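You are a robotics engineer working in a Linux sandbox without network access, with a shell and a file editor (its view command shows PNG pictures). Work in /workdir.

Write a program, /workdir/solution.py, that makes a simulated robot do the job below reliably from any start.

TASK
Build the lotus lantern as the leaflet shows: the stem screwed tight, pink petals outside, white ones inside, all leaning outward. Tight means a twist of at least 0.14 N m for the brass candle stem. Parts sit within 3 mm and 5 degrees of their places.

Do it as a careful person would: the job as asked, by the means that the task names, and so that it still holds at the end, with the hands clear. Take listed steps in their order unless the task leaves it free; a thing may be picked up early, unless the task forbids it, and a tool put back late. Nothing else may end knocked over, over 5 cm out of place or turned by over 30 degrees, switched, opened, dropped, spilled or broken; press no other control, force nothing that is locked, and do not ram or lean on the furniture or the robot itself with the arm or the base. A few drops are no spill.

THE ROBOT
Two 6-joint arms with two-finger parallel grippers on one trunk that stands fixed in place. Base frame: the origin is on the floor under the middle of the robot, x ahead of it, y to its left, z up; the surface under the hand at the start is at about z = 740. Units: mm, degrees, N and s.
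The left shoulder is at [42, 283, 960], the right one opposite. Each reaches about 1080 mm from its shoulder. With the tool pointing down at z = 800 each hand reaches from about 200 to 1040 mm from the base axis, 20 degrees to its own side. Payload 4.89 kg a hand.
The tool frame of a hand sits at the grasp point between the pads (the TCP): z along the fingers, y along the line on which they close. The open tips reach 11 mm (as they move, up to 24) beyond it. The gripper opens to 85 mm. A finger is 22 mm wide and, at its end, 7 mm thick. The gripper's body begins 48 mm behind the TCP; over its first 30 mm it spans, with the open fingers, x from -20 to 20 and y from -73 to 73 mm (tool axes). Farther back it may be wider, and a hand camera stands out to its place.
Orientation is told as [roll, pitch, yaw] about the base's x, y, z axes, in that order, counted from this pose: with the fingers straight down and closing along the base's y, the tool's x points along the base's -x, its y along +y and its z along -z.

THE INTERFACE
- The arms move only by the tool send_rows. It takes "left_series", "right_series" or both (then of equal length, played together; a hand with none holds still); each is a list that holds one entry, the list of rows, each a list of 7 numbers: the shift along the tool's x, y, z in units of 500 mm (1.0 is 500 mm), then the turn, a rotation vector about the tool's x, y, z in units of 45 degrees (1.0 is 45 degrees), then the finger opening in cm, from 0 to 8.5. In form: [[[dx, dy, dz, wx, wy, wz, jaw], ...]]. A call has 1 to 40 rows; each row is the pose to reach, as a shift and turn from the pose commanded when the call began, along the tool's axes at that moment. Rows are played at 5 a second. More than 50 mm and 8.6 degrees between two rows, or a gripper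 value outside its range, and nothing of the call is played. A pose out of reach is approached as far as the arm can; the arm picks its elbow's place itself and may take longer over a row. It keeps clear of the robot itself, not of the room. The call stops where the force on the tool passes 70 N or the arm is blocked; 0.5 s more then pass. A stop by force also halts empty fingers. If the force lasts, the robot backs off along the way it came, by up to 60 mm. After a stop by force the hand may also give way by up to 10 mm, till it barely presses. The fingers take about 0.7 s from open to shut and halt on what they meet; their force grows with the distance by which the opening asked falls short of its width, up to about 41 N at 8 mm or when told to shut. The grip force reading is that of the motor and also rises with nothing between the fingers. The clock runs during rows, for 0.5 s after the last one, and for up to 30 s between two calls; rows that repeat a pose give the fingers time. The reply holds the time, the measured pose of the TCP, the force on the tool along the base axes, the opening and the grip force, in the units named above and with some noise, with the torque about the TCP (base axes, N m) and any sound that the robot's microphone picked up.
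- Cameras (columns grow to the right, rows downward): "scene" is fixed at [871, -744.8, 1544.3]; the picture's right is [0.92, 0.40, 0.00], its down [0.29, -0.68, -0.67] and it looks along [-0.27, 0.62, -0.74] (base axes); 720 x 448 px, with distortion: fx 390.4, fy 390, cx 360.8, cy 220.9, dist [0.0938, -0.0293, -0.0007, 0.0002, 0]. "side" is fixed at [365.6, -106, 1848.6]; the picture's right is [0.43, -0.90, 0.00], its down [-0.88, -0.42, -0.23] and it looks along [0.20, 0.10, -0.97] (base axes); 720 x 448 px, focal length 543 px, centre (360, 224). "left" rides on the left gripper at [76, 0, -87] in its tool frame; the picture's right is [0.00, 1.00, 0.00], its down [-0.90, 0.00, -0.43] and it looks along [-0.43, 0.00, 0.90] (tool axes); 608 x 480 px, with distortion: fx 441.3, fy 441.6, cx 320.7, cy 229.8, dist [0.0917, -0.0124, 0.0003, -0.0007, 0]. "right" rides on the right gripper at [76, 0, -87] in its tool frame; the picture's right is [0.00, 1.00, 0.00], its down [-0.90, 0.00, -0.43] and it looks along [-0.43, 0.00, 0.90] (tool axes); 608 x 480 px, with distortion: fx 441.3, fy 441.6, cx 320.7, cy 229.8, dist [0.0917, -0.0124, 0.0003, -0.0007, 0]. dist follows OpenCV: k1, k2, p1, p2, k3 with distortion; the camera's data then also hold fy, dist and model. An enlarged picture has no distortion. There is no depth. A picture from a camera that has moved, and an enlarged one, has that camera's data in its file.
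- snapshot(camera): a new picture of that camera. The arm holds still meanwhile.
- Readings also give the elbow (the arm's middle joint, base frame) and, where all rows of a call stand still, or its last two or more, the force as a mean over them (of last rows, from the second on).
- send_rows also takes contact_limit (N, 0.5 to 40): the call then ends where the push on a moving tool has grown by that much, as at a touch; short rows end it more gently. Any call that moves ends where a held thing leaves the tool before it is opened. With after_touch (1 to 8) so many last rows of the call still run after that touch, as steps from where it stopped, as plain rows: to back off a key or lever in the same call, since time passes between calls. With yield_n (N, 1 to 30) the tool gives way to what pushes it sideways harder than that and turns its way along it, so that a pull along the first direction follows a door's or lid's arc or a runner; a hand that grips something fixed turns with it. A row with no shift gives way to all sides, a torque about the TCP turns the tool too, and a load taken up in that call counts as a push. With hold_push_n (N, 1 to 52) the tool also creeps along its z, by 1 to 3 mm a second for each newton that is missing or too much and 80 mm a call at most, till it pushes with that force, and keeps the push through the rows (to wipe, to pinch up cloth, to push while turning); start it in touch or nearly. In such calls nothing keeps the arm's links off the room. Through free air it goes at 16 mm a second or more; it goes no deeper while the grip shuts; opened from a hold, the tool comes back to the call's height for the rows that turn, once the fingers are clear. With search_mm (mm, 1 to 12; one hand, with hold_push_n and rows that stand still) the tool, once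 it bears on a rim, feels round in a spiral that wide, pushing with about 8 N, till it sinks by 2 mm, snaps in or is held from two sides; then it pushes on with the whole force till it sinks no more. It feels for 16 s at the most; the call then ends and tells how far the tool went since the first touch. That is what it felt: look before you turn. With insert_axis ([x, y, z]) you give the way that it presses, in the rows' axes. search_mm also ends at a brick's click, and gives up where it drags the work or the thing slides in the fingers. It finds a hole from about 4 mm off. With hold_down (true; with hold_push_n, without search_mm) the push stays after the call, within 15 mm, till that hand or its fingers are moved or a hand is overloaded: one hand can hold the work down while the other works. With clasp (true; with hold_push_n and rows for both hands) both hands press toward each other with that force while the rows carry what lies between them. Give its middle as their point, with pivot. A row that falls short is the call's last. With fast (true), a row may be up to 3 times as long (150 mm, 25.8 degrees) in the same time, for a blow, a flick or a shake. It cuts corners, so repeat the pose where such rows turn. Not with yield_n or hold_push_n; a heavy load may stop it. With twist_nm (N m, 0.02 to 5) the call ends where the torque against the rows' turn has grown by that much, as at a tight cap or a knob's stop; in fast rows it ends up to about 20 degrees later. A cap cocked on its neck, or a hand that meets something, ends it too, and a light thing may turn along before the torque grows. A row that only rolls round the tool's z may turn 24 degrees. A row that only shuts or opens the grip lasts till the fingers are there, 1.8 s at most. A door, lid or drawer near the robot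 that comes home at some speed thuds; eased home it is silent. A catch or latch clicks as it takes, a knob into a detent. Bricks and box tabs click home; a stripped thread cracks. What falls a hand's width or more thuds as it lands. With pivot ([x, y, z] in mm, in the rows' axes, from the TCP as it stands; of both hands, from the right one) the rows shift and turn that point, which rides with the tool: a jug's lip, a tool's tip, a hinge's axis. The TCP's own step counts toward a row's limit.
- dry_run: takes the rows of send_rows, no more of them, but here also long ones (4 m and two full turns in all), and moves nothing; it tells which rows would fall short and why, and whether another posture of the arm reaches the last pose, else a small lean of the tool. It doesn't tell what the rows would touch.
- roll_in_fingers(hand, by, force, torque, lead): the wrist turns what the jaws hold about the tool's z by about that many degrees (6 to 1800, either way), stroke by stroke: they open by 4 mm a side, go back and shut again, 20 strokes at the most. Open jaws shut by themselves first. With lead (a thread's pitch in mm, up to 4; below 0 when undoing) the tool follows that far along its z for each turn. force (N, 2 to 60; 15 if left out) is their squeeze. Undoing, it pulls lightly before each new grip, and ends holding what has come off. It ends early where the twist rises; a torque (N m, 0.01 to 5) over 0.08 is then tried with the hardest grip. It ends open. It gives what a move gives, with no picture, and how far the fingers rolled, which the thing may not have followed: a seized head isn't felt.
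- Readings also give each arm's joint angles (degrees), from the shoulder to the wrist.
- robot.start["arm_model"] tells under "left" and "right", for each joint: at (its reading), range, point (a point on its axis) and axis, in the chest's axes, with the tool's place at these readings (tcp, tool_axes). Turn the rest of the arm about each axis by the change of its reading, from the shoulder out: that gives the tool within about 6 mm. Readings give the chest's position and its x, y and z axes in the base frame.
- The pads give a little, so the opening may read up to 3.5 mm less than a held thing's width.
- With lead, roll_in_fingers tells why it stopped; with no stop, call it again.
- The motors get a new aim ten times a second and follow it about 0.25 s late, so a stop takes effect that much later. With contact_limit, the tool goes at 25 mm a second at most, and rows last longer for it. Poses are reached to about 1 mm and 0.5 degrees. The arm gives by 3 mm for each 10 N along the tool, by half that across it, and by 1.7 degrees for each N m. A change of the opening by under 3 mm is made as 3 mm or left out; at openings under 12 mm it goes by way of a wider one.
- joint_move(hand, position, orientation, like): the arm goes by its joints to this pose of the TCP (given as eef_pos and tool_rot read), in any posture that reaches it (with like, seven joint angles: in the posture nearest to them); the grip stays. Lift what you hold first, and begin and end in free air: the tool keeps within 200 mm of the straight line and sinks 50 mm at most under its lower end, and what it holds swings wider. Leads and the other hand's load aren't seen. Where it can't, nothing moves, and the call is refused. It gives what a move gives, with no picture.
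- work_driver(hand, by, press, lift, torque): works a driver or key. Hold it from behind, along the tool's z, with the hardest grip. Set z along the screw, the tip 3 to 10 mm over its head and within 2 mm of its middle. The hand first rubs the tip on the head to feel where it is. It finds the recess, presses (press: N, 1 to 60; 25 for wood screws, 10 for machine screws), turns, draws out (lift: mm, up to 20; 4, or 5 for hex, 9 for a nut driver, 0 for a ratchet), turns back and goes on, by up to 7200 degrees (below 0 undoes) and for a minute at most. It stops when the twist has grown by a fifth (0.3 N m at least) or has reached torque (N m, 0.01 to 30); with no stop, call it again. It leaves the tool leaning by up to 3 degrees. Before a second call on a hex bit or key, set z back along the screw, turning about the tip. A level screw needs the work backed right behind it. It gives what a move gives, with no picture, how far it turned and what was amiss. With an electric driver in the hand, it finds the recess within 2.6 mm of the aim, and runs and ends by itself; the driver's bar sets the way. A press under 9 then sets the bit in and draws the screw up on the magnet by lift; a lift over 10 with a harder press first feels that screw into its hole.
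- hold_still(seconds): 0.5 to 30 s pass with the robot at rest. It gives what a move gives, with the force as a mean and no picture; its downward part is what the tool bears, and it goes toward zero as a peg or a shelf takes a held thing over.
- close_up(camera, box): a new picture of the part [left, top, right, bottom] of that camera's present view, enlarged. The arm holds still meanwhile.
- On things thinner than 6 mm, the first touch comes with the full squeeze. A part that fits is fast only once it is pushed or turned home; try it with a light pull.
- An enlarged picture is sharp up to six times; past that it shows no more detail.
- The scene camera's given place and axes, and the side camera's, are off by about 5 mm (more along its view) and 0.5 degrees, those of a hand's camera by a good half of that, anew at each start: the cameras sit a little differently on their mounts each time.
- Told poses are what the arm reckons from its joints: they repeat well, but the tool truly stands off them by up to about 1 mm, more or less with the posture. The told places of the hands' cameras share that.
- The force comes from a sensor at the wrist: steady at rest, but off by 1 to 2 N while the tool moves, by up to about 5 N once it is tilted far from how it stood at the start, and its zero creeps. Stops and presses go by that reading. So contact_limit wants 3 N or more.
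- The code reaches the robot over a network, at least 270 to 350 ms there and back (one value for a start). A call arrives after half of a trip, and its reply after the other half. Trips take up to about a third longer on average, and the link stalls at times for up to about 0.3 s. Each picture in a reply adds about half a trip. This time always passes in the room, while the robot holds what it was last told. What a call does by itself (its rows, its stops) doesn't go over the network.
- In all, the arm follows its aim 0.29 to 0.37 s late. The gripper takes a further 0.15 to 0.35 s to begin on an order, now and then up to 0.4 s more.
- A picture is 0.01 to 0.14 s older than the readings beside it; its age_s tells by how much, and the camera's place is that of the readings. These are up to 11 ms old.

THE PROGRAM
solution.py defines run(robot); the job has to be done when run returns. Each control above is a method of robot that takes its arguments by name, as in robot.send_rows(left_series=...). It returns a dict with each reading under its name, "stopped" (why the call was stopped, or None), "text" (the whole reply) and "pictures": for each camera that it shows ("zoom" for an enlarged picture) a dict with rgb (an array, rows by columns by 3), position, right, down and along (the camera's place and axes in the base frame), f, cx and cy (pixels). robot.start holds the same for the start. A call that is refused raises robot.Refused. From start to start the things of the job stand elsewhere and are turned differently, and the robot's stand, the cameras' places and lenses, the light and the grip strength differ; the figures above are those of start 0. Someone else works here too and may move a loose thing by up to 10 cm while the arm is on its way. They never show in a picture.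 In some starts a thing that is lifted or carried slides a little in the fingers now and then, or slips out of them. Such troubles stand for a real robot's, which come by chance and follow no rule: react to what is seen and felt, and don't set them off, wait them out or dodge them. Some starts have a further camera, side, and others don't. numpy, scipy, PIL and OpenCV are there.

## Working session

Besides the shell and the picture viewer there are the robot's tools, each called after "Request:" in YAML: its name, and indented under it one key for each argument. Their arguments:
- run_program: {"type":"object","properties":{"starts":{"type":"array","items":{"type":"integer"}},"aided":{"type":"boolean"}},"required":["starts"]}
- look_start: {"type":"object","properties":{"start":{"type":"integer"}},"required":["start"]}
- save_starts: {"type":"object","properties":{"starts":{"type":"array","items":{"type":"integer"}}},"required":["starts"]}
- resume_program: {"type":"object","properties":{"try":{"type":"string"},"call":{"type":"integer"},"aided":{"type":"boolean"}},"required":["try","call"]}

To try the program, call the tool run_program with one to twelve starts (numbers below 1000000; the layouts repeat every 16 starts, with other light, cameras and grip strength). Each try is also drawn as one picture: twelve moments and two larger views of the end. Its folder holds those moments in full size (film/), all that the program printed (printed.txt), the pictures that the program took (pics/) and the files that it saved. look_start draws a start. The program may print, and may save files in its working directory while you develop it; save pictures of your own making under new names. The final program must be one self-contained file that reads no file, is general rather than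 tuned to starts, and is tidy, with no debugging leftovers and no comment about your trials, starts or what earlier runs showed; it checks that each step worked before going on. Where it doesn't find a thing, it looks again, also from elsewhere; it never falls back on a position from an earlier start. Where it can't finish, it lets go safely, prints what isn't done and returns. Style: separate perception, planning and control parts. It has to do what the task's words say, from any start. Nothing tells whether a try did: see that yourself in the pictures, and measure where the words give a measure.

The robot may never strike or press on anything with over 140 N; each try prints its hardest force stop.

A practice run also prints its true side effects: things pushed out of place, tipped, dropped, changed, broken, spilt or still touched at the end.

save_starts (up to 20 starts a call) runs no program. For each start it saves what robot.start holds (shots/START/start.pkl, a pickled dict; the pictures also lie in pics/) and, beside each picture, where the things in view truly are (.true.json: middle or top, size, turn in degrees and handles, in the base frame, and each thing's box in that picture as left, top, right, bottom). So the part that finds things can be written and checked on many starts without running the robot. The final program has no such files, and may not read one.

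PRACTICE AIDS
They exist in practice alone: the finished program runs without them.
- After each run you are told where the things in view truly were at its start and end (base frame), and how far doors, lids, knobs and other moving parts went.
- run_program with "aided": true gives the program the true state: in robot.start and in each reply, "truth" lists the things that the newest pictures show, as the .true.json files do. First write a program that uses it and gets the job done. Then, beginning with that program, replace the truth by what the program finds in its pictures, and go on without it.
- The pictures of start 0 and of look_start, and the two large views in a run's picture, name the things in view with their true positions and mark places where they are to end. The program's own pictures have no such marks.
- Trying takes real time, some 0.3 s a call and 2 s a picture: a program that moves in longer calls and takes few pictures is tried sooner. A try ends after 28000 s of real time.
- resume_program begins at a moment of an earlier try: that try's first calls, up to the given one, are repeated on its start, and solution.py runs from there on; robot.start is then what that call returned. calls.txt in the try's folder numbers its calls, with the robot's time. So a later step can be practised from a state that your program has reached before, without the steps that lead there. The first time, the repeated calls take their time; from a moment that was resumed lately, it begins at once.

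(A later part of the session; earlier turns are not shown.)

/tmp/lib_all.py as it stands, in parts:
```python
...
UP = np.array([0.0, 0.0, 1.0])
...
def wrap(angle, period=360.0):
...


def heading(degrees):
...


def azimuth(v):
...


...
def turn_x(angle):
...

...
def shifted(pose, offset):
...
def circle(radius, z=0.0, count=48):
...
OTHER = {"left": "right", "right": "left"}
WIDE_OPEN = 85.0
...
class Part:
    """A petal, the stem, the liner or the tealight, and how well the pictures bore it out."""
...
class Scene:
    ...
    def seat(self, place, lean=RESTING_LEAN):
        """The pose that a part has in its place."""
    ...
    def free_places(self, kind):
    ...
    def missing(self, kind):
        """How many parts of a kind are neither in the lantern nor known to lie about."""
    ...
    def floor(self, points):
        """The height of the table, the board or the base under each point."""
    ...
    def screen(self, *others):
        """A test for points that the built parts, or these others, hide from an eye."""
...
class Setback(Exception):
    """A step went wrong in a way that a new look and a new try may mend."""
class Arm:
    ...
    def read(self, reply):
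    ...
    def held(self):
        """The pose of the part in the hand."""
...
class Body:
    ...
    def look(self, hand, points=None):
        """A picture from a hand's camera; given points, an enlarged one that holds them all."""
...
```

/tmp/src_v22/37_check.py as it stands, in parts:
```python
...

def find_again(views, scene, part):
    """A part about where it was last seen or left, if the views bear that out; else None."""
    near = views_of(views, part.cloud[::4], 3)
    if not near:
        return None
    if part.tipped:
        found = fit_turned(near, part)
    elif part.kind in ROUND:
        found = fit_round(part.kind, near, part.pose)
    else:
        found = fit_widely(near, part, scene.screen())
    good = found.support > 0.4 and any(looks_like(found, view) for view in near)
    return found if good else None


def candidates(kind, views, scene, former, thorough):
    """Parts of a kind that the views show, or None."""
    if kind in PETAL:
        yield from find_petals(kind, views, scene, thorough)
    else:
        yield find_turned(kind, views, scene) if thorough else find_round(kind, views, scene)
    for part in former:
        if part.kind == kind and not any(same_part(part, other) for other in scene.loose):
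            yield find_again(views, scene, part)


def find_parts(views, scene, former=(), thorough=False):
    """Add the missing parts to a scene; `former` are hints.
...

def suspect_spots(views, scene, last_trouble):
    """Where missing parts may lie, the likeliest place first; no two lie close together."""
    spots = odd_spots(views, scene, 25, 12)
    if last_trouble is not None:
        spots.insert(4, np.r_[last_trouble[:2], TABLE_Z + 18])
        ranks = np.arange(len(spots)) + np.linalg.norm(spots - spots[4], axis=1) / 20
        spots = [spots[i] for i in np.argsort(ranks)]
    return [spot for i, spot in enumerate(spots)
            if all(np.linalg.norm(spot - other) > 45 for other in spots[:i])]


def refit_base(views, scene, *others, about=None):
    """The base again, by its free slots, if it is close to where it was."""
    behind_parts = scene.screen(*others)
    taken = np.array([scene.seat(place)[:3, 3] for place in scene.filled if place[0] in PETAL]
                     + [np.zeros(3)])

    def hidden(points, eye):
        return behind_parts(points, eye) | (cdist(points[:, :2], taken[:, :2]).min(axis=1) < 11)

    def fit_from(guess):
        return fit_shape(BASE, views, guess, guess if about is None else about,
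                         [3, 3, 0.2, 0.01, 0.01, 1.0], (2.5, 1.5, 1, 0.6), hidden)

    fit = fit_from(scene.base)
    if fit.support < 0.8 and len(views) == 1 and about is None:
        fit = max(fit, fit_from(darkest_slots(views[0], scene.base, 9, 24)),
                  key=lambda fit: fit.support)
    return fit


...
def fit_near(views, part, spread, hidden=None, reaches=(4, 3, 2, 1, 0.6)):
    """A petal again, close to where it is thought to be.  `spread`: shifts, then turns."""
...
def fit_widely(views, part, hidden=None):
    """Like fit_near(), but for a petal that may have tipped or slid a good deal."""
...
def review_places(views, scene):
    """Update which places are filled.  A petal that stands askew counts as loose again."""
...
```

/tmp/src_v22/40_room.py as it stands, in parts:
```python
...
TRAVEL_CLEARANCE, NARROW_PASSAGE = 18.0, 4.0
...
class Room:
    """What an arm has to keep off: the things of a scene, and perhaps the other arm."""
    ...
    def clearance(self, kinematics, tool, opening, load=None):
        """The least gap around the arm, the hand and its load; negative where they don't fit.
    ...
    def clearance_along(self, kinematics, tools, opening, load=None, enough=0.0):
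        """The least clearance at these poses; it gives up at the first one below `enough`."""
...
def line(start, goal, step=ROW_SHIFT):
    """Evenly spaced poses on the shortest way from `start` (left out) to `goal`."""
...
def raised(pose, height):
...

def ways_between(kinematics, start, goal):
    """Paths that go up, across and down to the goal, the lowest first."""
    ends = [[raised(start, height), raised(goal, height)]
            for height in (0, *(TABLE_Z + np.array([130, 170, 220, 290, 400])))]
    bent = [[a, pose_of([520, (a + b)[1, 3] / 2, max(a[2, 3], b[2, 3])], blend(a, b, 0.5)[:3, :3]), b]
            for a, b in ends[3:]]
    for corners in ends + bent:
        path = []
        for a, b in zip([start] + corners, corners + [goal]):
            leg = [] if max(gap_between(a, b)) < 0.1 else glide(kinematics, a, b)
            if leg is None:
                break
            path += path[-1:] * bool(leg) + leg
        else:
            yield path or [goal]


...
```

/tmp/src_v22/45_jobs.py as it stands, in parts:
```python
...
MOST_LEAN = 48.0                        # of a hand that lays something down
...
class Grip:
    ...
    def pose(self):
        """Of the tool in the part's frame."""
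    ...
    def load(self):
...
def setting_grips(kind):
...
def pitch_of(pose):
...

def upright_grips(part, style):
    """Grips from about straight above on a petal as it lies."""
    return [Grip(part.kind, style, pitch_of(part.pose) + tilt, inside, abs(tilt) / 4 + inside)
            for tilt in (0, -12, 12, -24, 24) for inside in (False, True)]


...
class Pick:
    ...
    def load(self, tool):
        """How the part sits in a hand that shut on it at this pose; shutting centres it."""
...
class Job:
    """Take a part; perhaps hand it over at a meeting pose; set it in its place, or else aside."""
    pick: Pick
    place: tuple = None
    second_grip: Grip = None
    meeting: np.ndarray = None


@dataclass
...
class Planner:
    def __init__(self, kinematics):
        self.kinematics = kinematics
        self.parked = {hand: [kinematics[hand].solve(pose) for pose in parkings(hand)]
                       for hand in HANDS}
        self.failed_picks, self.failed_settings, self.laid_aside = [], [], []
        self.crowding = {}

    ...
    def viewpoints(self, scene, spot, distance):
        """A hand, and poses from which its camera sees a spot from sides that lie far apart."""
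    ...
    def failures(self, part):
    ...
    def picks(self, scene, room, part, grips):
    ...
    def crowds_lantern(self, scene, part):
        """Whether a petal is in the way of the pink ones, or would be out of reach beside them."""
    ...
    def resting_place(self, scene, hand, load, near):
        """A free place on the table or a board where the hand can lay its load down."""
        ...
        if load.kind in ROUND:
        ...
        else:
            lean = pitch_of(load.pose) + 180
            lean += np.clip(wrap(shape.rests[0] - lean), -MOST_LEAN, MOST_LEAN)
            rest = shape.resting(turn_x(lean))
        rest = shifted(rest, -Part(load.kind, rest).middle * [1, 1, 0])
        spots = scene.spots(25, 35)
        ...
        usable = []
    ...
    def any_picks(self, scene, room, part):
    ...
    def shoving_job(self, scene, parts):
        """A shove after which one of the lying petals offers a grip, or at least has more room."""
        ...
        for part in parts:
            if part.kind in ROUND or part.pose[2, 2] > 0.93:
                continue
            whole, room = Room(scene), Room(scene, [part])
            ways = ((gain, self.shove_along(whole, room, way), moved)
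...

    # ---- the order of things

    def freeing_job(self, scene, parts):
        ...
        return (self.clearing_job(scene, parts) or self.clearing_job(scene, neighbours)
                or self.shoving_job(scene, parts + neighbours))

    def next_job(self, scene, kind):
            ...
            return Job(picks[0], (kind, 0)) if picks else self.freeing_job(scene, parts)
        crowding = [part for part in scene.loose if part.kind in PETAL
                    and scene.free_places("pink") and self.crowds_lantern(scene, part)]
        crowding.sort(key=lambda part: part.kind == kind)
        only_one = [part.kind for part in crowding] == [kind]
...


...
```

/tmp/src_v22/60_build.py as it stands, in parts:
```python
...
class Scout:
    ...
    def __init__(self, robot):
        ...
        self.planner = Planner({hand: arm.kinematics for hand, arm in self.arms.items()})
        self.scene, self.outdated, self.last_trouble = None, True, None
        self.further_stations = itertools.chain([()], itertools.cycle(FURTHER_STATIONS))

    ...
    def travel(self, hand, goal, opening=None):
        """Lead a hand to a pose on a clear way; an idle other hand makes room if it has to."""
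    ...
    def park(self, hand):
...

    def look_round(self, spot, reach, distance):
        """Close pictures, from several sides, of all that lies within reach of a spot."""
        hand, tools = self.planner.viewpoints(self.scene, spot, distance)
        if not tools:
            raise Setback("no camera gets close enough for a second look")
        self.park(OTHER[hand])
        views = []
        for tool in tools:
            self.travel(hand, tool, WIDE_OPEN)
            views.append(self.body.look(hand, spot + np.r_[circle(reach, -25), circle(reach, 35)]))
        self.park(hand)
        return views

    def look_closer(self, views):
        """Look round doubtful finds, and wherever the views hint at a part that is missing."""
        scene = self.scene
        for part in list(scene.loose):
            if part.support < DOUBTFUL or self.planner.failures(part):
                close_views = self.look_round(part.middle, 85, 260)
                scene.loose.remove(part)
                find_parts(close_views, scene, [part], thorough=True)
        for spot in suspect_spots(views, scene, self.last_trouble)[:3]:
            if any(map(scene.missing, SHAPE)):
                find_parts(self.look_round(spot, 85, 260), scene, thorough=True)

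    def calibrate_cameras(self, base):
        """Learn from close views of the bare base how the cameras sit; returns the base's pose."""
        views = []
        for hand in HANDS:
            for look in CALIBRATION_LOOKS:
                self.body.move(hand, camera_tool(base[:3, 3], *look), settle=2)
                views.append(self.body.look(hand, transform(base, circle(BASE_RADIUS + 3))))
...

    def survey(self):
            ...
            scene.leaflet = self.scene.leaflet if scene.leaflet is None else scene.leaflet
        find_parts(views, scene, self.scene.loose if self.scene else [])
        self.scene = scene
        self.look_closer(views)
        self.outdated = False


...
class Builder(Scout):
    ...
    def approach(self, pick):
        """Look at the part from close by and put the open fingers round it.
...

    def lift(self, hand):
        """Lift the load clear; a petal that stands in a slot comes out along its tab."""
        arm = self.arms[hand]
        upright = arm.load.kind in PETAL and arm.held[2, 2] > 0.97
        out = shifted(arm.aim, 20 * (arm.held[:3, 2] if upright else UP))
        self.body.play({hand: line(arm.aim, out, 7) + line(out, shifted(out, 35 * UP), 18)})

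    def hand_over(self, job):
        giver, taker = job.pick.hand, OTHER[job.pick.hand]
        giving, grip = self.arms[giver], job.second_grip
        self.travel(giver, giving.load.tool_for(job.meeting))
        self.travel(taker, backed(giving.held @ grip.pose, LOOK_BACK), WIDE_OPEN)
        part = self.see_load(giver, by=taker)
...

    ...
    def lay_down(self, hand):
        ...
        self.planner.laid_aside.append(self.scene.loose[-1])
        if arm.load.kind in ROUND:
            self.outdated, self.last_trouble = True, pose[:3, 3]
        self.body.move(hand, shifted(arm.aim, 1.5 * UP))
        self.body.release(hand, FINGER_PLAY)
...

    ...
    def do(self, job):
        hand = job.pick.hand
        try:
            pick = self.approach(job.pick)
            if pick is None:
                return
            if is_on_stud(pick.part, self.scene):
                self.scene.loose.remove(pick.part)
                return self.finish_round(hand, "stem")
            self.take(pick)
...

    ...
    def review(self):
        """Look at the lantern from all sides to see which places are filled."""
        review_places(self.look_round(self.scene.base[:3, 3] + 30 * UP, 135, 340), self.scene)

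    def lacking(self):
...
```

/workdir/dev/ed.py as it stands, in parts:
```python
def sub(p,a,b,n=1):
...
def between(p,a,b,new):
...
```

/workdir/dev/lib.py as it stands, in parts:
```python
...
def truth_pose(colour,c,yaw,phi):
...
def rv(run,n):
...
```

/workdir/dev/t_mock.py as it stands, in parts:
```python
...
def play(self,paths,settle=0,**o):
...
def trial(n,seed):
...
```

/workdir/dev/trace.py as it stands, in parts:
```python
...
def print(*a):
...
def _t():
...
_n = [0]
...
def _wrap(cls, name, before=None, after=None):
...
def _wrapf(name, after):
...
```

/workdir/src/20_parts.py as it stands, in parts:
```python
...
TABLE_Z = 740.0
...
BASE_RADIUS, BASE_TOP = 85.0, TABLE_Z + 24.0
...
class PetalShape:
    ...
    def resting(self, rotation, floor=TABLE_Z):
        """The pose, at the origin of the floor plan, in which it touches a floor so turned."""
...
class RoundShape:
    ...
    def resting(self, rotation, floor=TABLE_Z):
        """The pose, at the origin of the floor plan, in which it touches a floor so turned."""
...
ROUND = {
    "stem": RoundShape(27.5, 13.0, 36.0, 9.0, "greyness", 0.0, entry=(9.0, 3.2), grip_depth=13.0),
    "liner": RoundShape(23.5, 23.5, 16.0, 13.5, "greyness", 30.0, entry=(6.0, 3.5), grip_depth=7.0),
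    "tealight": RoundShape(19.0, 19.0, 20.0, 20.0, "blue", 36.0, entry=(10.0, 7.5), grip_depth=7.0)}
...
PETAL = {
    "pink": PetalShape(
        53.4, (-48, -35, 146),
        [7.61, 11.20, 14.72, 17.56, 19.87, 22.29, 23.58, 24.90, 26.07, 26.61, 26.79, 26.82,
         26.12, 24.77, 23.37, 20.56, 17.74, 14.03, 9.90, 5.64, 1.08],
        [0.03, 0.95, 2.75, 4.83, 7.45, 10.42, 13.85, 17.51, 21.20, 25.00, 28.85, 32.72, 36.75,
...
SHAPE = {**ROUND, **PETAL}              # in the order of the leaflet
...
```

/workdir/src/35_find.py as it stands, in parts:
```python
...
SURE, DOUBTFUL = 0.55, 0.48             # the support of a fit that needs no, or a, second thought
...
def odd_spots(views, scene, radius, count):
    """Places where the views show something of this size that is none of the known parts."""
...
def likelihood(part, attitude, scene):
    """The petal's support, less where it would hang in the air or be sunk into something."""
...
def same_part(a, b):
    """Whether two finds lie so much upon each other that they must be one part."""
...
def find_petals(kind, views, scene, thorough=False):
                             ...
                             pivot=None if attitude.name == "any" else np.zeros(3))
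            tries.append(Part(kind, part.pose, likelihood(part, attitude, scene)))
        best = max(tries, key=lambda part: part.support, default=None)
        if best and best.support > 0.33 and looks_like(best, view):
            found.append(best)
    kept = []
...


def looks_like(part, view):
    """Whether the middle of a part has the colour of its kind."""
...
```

```bash
cd /workdir && cat > /tmp/ed2.py <<'E'
exec(open('/workdir/dev/ed.py').read())
# perception
sub('src/35_find.py','''            tries.append(Part(kind, part.pose, likelihood(part, attitude, scene)))
        best = max(tries, key=lambda part: part.support, default=None)
        if best and best.support > 0.33 and looks_like(best, view):
''','''            trust = 0.5 if attitude.name == "any" and len(near) < 2 else 1.0
            tries.append(Part(kind, part.pose, trust * likelihood(part, attitude, scene)))
        best = max(tries, key=lambda part: part.support, default=None)
        if best and best.support > (DOUBTFUL if thorough else 0.33) and looks_like(best, view):
''')
sub('src/37_check.py','''def candidates(kind,''','''def is_unmoved(views, scene, part):
    found = find_again(views, scene, part)
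    return found is not None and np.linalg.norm(found.cloud - part.cloud, axis=1).mean() < 3


def candidates(kind,''')
between('src/37_check.py','def suspect_spots(','def refit_base(','''def suspect_spots(views, scene, former, last_trouble):
    """Where missing parts may lie, the likeliest place first."""
    spots = odd_spots(views, scene, 25, 12)
    spots.insert(4, scene.base[:3, 3])
    if last_trouble is not None:
        spots.insert(4, np.r_[last_trouble[:2], TABLE_Z + 18])
        ranks = np.arange(len(spots)) + np.linalg.norm(spots - spots[4], axis=1) / 20
        spots = [spots[i] for i in np.argsort(ranks)]
    return [part.middle for part in former if scene.missing(part.kind)
            and not any(same_part(part, other) for other in scene.loose)] + spots


''')
# scout
sub('src/60_build.py','''        self.scene, self.outdated, self.last_trouble = None, True, None
''','''        self.scene, self.outdated = None, True
        self.last_trouble, self.searched = None, []
''')
between('src/60_build.py','''    def look_round(self''','''    def calibrate_cameras(''','''    def look_round(self, spot, reach, distance):
        """Close pictures, from as many sides as can be had, of all within reach of a spot."""
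        hand, tools = self.planner.viewpoints(self.scene, spot, distance)
        self.park(OTHER[hand])
        views = []
        for tool in tools:
            self.travel(hand, tool, WIDE_OPEN)
            views.append(self.body.look(hand, spot + np.r_[circle(reach, -25), circle(reach, 35)]))
        self.park(hand)
        return views

    def look_closer(self, part):
        """Replace a loose part of the scene by what shows there from several sides."""
        views = self.look_round(part.middle, 85, 260)
        if len(views) > 1:
            self.scene.loose.remove(part)
            find_parts(views, self.scene, [part], thorough=True)

    def search(self, spots):
        """Look round the first few of these spots that haven't been searched in vain."""
        unsearched = (spot for spot in spots
                      if all(np.linalg.norm(spot - other) > 45 for other in self.searched))
        for spot in itertools.islice(unsearched, 4):
            views = self.look_round(spot, 85, 260)
            self.searched.append(spot)
            if len(views) > 1:
                find_parts(views, self.scene, thorough=True)
            if not any(map(self.scene.missing, SHAPE)):
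                break

''')
sub('src/60_build.py','''        find_parts(views, scene, self.scene.loose if self.scene else [])
        self.scene = scene
        self.look_closer(views)
        self.outdated = False
''','''        former = self.scene.loose if self.scene else []
        scene.loose = [part for part in former if is_unmoved(views, scene, part)]
        find_parts(views, scene, former)
        first_time, self.scene = self.scene is None, scene
        for part in list(scene.loose):
            doubtful = part.support < DOUBTFUL if first_time else part not in former
            if doubtful or self.planner.failures(part):
                self.look_closer(part)
        if any(map(scene.missing, SHAPE)):
            self.search(suspect_spots(views, scene, former, self.last_trouble))
        if not any(map(scene.missing, SHAPE)):
            self.searched = []
        self.outdated = False
''')
sub('src/60_build.py','''        review_places(self.look_round(self.scene.base[:3, 3] + 30 * UP, 135, 340), self.scene)
''','''        views = self.look_round(self.scene.base[:3, 3] + 30 * UP, 135, 340)
        if len(views) < 2:
            raise Setback("no camera gets round the lantern")
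        review_places(views, self.scene)
''')
# lift
between('src/60_build.py','''    def lift(self, hand):''','''    def hand_over(''','''    def lift(self, hand):
        """Lift the load clear: along its tab if it stands in a slot, round what overhangs it."""
        arm = self.arms[hand]
        upright = arm.load.kind in PETAL and arm.held[2, 2] > 0.97
        loose = shifted(arm.aim, 20 * arm.held[:3, 2] if upright else 6 * UP)
        aside = sidestep(Room(self.scene), arm.kinematics, loose, arm.gap, arm.load)
        out = raised(aside, arm.aim[2, 3] + 20)
        path = line(arm.aim, out, 7) if aside is loose else (
            line(arm.aim, loose, 7) + line(loose, aside, 7) + line(aside, out, 7))
        self.body.play({hand: path + line(out, shifted(out, 35 * UP), 18)})

''')
sub('src/40_room.py','''def ways_between(''','''def sidestep(room, kinematics, tool, opening, load):
    """From where a load can rise freely: from this pose, or else from the nearest one beside it."""
    needed = min(NARROW_PASSAGE + 1, room.clearance(kinematics, tool, opening, load) - 1)
    for start in [tool] + [shifted(tool, reach * heading(bearing))
                           for reach in (12, 25, 40, 60) for bearing in range(0, 360, 30)]:
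        way = line(tool, start, 8) + line(start, shifted(start, 110 * UP), 10)
        if room.clearance_along(kinematics, way, opening, load, needed) >= needed:
            return start
    return tool


def ways_between(''')
# laying down
sub('src/45_jobs.py','''            lean = pitch_of(load.pose) + 180
            lean += np.clip(wrap(shape.rests[0] - lean), -MOST_LEAN, MOST_LEAN)
            rest = shape.resting(turn_x(lean))
''','''            pitch = pitch_of(load.pose) + 180
            to_flat, to_overturned = wrap(shape.flat - pitch), wrap(shape.overturned - pitch)
            lean = to_overturned if abs(to_overturned) < MOST_LEAN else to_flat
            rest = shape.resting(turn_x(pitch + np.clip(lean, -MOST_LEAN, MOST_LEAN)))
''')
sub('src/60_build.py','''        if arm.load.kind in ROUND:
            self.outdated, self.last_trouble = True, pose[:3, 3]
''','''        if not is_at_rest(self.scene.loose[-1]):
            self.outdated, self.last_trouble = True, pose[:3, 3]
''')
sub('src/45_jobs.py','''def upright_grips(''','''def is_at_rest(part):
    """Whether a part that is let go of in this pose stays just so."""
    shape = SHAPE[part.kind]
    if part.kind in ROUND:
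        return part.pose[2, 2] > 0.999
    return any(abs(wrap(pitch_of(part.pose) - rest)) < 6 for rest in (shape.flat, shape.overturned))


def upright_grips(''')
# planner
sub('src/45_jobs.py','''    """Take a part; perhaps hand it over at a meeting pose; set it in its place, or else aside."""
    pick: Pick
    place: tuple = None
    second_grip: Grip = None
    meeting: np.ndarray = None
''','''    """Take a part; perhaps hand it over at a meeting pose; set it in its place, or else aside."""
    pick: Pick
    place: tuple = None
    second_grip: Grip = None
    meeting: np.ndarray = None
    source: tuple = None                # the place in the lantern that the part is taken from
''')
sub('src/45_jobs.py','''        self.failed_picks, self.failed_settings, self.laid_aside = [], [], []
''','''        self.failed_picks, self.failed_settings, self.laid_aside, self.emptied = [], [], [], []
''')
sub('src/45_jobs.py','''            if part.kind in ROUND or part.pose[2, 2] > 0.93:
                continue
''','''            if part.kind in ROUND or part.pose[2, 2] > 0.93 or scene.floor(part.middle) == BASE_TOP:
                continue
''')
sub('src/45_jobs.py','''    # ---- the order of things
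''','''    def opening_job(self, scene, parts):
        """A job that takes a petal out of the lantern again, so as to get at one of these parts."""
        def without(places):
            return replace(scene, filled=[place for place in scene.filled if place not in places])

        def helps(places):
            room = Room(without(places))
            return any(self.any_picks(scene, room, part) for part in parts)

        petals = {place: Part(place[0], scene.seat(place)) for place in scene.filled
                  if place[0] in PETAL and self.emptied.count(place) < 2}
        if not petals or not helps(petals):
            return None
        clouds = np.concatenate([part.cloud for part in parts])
        for place in sorted(petals, key=lambda place: (not helps([place]),
                                                       cdist(petals[place].cloud, clouds).min())):
            for pick in self.picks(scene, Room(scene), petals[place], setting_grips(place[0])):
                return Job(pick, source=place)
        return None

    # ---- the order of things
''')
sub('src/45_jobs.py','''                or self.shoving_job(scene, parts + neighbours))
''','''                or self.shoving_job(scene, parts + neighbours) or self.opening_job(scene, parts))
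''')
sub('src/45_jobs.py','''        crowding = [part for part in scene.loose if part.kind in PETAL
                    and scene.free_places("pink") and self.crowds_lantern(scene, part)]
''','''        crowding = [part for part in scene.loose
                    if part.kind in PETAL and self.crowds_lantern(scene, part)]
''')
sub('src/60_build.py','''        hand = job.pick.hand
        try:
            pick = self.approach(job.pick)
''','''        hand = job.pick.hand
        if job.source:
            self.scene.filled.remove(job.source)
            self.scene.loose.append(job.pick.part)
            self.planner.emptied.append(job.source)
        try:
            pick = self.approach(job.pick)
''')
E
python3 /tmp/ed2.py && dev/build.sh && sed -i 's/\.rests\[0\]/.flat/g' dev/t_mock.py && cat > /tmp/g.py <<'E'
__name__='x'
exec(open('/workdir/dev/t_mock.py').read())
VERBOSE=True
poses={'a':([603,-82,770],-166,109),'b':([674,-96,768],-53,-75),'c':([583,-182,744],158,-75),'d':([623,-8,765],173,-68),'e':([590,-212,745],-79,-75),'f':([726,-220,746],76,109)}
def scatter(n,seed):
    sc=rv(3,168)[2]; sc.loose=[Part('white',truth_pose('white',*poses[k]),0.6) for k in which]
    sc.filled+=[('white',i) for i in (range(6))][:0]
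    return sc
for which in sys.argv[1:]:
    print(which,end=' '); trial(3,1)
E
OMP_NUM_THREADS=1 python3 /tmp/g.py a b c d abcdef
```

```text
3045 solution.py
a 3 1 FAILED 4s jobs 1 rows 449 w:Rta109(14) <<Setback: no white petal is to be had.>> <<Setback: no white petal is to be had.>> <<Setback: no white petal is to be had.>> <<Setback: no white petal is to be had.>> []
b 3 1 FAILED 13s jobs 4 rows 750 p:Rwa-20(-1)ASIDE w:Rta-87(24)ASIDE p:Lwa-20(-0) w:Rta-75(3) <<Setback: no white petal is to be had.>> <<Setback: no white petal is to be had.>> <<Setback: no white petal is to be had.>> <<Setback: no white petal is to be had.>> []
c 3 1 FAILED 14s jobs 3 rows 639 SWINGw[ 580. -189.]>[ 519. -190.]/35 w:Rac-75(0)ASIDE w:Rta-75(4) <<Setback: no white petal is to be had.>> <<Setback: no white petal is to be had.>> <<Setback: no white petal is to be had.>> <<Setback: no white petal is to be had.>> []
d 3 1 FAILED 14s jobs 4 rows 720 p:Rwa-20(-0)ASIDE w:Rac-68(19)ASIDE p:Rwa-20(0) w:Rta-75(3) <<Setback: no white petal is to be had.>> <<Setback: no white petal is to be had.>> <<Setback: no white petal is to be had.>> <<Setback: no white petal is to be had.>> []
abcdef 3 1 OK 84s jobs 22 rows 2360 w:Rta121(18)ASIDE w:Rta-87(14)ASIDE w:Rac-75(1)ASIDE SWINGw[ 580. -189.]>[ 534. -174.]/35 w:Rac-75(14)ASIDE SWINGw[ 733. -222.]>[ 737. -211.]/20 p:Rwa-20(-1)ASIDE w:Rta-87(24)ASIDE p:Rwa-20(-0)ASIDE w:Rac-68(19)ASIDE p:Rwa-20(0) p:Lwa-20(-1) w:Lta109(-0) w:Rta-75(4) w:Rta-75(3) w:Lta-75(4) w:Rta-75(3) SWINGw[ 737. -211.]>[ 724. -195.]/0 p:Rwa-10(1)ASIDE w:Rta133(7)ASIDE p:Lwa0(6) w:Lta109(-0) 
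```

```bash
cd /workdir && (OMP_NUM_THREADS=1 python3 dev/t_mock.py 0 1 2 3 4 5 6 7 > /tmp/m1.txt 2>&1 &); OMP_NUM_THREADS=1 python3 dev/t_mock.py 8 9 10 11 12 13 14 15; sleep 15; cat /tmp/m1.txt; cat > /tmp/h.py <<'E'
exec(open('/workdir/dev/lib.py').read())
import re,time
log=open('/workdir/runs/020_start77/log.txt').read()
for m in list(re.finditer(r'SURVEY v(\d+)',log))[1:]:
    last=int(m.group(1)); vs=[]
    k=last
    while len(rv(77,k)[0].distortion.nonzero()[0])==0: k-=1
    while len(rv(77,k)[0].distortion.nonzero()[0]) and len(vs)<10: vs.append(rv(77,k)[0]); sc=rv(77,k)[2]; k-=1
    t=time.process_time(); out=[]
    for p in sc.loose:
        f=find_again(vs,sc,p); out.append('%s%s'%(p.kind[0],'-' if f is None else '%.1f'%np.linalg.norm(f.cloud-p.cloud,axis=1).mean()))
    print(last,len(vs),'%.0fs'%(time.process_time()-t),' '.join(out),flush=True)
E
OMP_NUM_THREADS=1 python3 /tmp/h.py
```

```text
8 0 OK 45s jobs 17 rows 1727  
9 0 OK 41s jobs 17 rows 1660  
10 0 OK 36s jobs 15 rows 1666  
11 0 OK 26s jobs 16 rows 1559  
12 0 OK 32s jobs 15 rows 1657  
13 0 OK 32s jobs 16 rows 1656  
14 0 OK 38s jobs 17 rows 1808  
15 0 OK 36s jobs 18 rows 1980  
0 0 OK 38s jobs 16 rows 1729  
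1 0 OK 35s jobs 15 rows 1552  
2 0 OK 36s jobs 16 rows 1668  
3 0 OK 35s jobs 16 rows 1631  
4 0 OK 32s jobs 18 rows 1737  
5 0 OK 45s jobs 16 rows 1645  
6 0 OK 42s jobs 16 rows 1640  
23 10 10s s- l0.6 t0.2 p1.4 p2.2 p1.9 p0.5 p0.8 p1.3 w1.3 w1.5 w17.0 w0.8 w0.8 w2.7
40 10 11s p0.6 p1.5 p1.2 p1.0 p0.8 p0.6 w1.1 w1.6 w1.3 w1.3 w2.7 w1.0
54 10 9s p0.7 p2.4 p0.9 p1.7 p0.7 p1.2 w1.2 w1.5 w16.7 w2.6 w1.0
65 10 10s p0.5 p1.4 p1.2 p0.5 p0.6 p1.2 w0.8 w1.7 w3.3 w1.3 w1.3
101 10 3s w1.7 w17.0 w2.6 w1.0 w3.3
112 10 5s w1.6 w2.6 w1.3 w1.4 w2.9
143 10 2s w2.8 w1.8
159 10 2s w4.5
170 10 2s w-
181 10 2s w1.5
192 10 2s w-
203 10 2s w1.5
```

```bash
cd /workdir && cat > /tmp/ed3.py <<'E'
exec(open('/workdir/dev/ed.py').read())
sub('src/37_check.py','''def find_again(views, scene, part):''','''def find_again(views, scene, part, widely=True):''')
sub('src/37_check.py','''    else:
        found = fit_widely(near, part, scene.screen())
    good''','''    elif widely:
        found = fit_widely(near, part, scene.screen())
    else:
        found = fit_near(near, part, (2, 2, 1, 1, 1, 2), scene.screen(), (3, 2, 1))
    good''')
sub('src/37_check.py','''    found = find_again(views, scene, part)
    return found is not None and''','''    found = find_again(views, scene, part, widely=False)
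    return found is not None and''')
E
python3 /tmp/ed3.py; sed -i 's/find_again(vs,sc,p)/find_again(vs,sc,p,False)/' /tmp/h.py; OMP_NUM_THREADS=1 python3 /tmp/h.py; cat /tmp/m1.txt | tail -2; cat >> dev/trace.py <<'E'
_wrap(Scout, 'look_round', after=lambda self, r, c, spot, *a: print(_t(), '  round v%d' % _n[0], spot, len(r)))
_wrapf('sidestep', lambda r, room, k, tool, *a: r is not tool and print(_t(), '  SIDESTEP', (r - tool)[:3, 3]))
_wrap(Scout, 'survey', after=lambda self, r, c: [print('      found', p.kind, p.middle, '%.0f %.0f %.2f' % (azimuth(p.pose[:3, 0]), pitch_of(p.pose), p.support)) for p in self.scene.loose])
E
sed -i "/_wrap(Scout, 'look_round'/d" dev/z1.py dev/z3.py; dev/build.sh dev/trace.py
```

```text
23 10 1s s- l0.6 t0.2 p1.1 p0.4 p0.3 p0.3 p0.6 p0.9 w1.1 w0.8 w1.3 w0.3 w0.5 w0.7
40 10 1s p0.5 p0.6 p0.5 p0.8 p0.5 p0.4 w0.9 w0.9 w1.0 w0.4 w2.3 w0.7
54 10 0s p0.6 p0.8 p0.5 p0.6 p0.5 p0.8 w1.1 w0.8 w1.3 w0.8 w0.6
65 10 0s p0.5 p0.8 p0.5 p0.4 p0.4 p0.9 w0.6 w0.9 w2.7 w0.7 w0.9
101 10 0s w0.8 w1.3 w1.0 w0.5 w1.7
112 10 0s w0.9 w2.3 w1.1 w1.2 w2.1
143 10 0s w1.2 w0.7
159 10 0s w-
170 10 0s w0.6
181 10 0s w-
192 10 0s w-
203 10 0s w0.8
6 0 OK 42s jobs 16 rows 1640  
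7 0 OK 46s jobs 20 rows 2029 SWINGp[520. 459.]>[531. 481.]/0 
3123 solution.py
```

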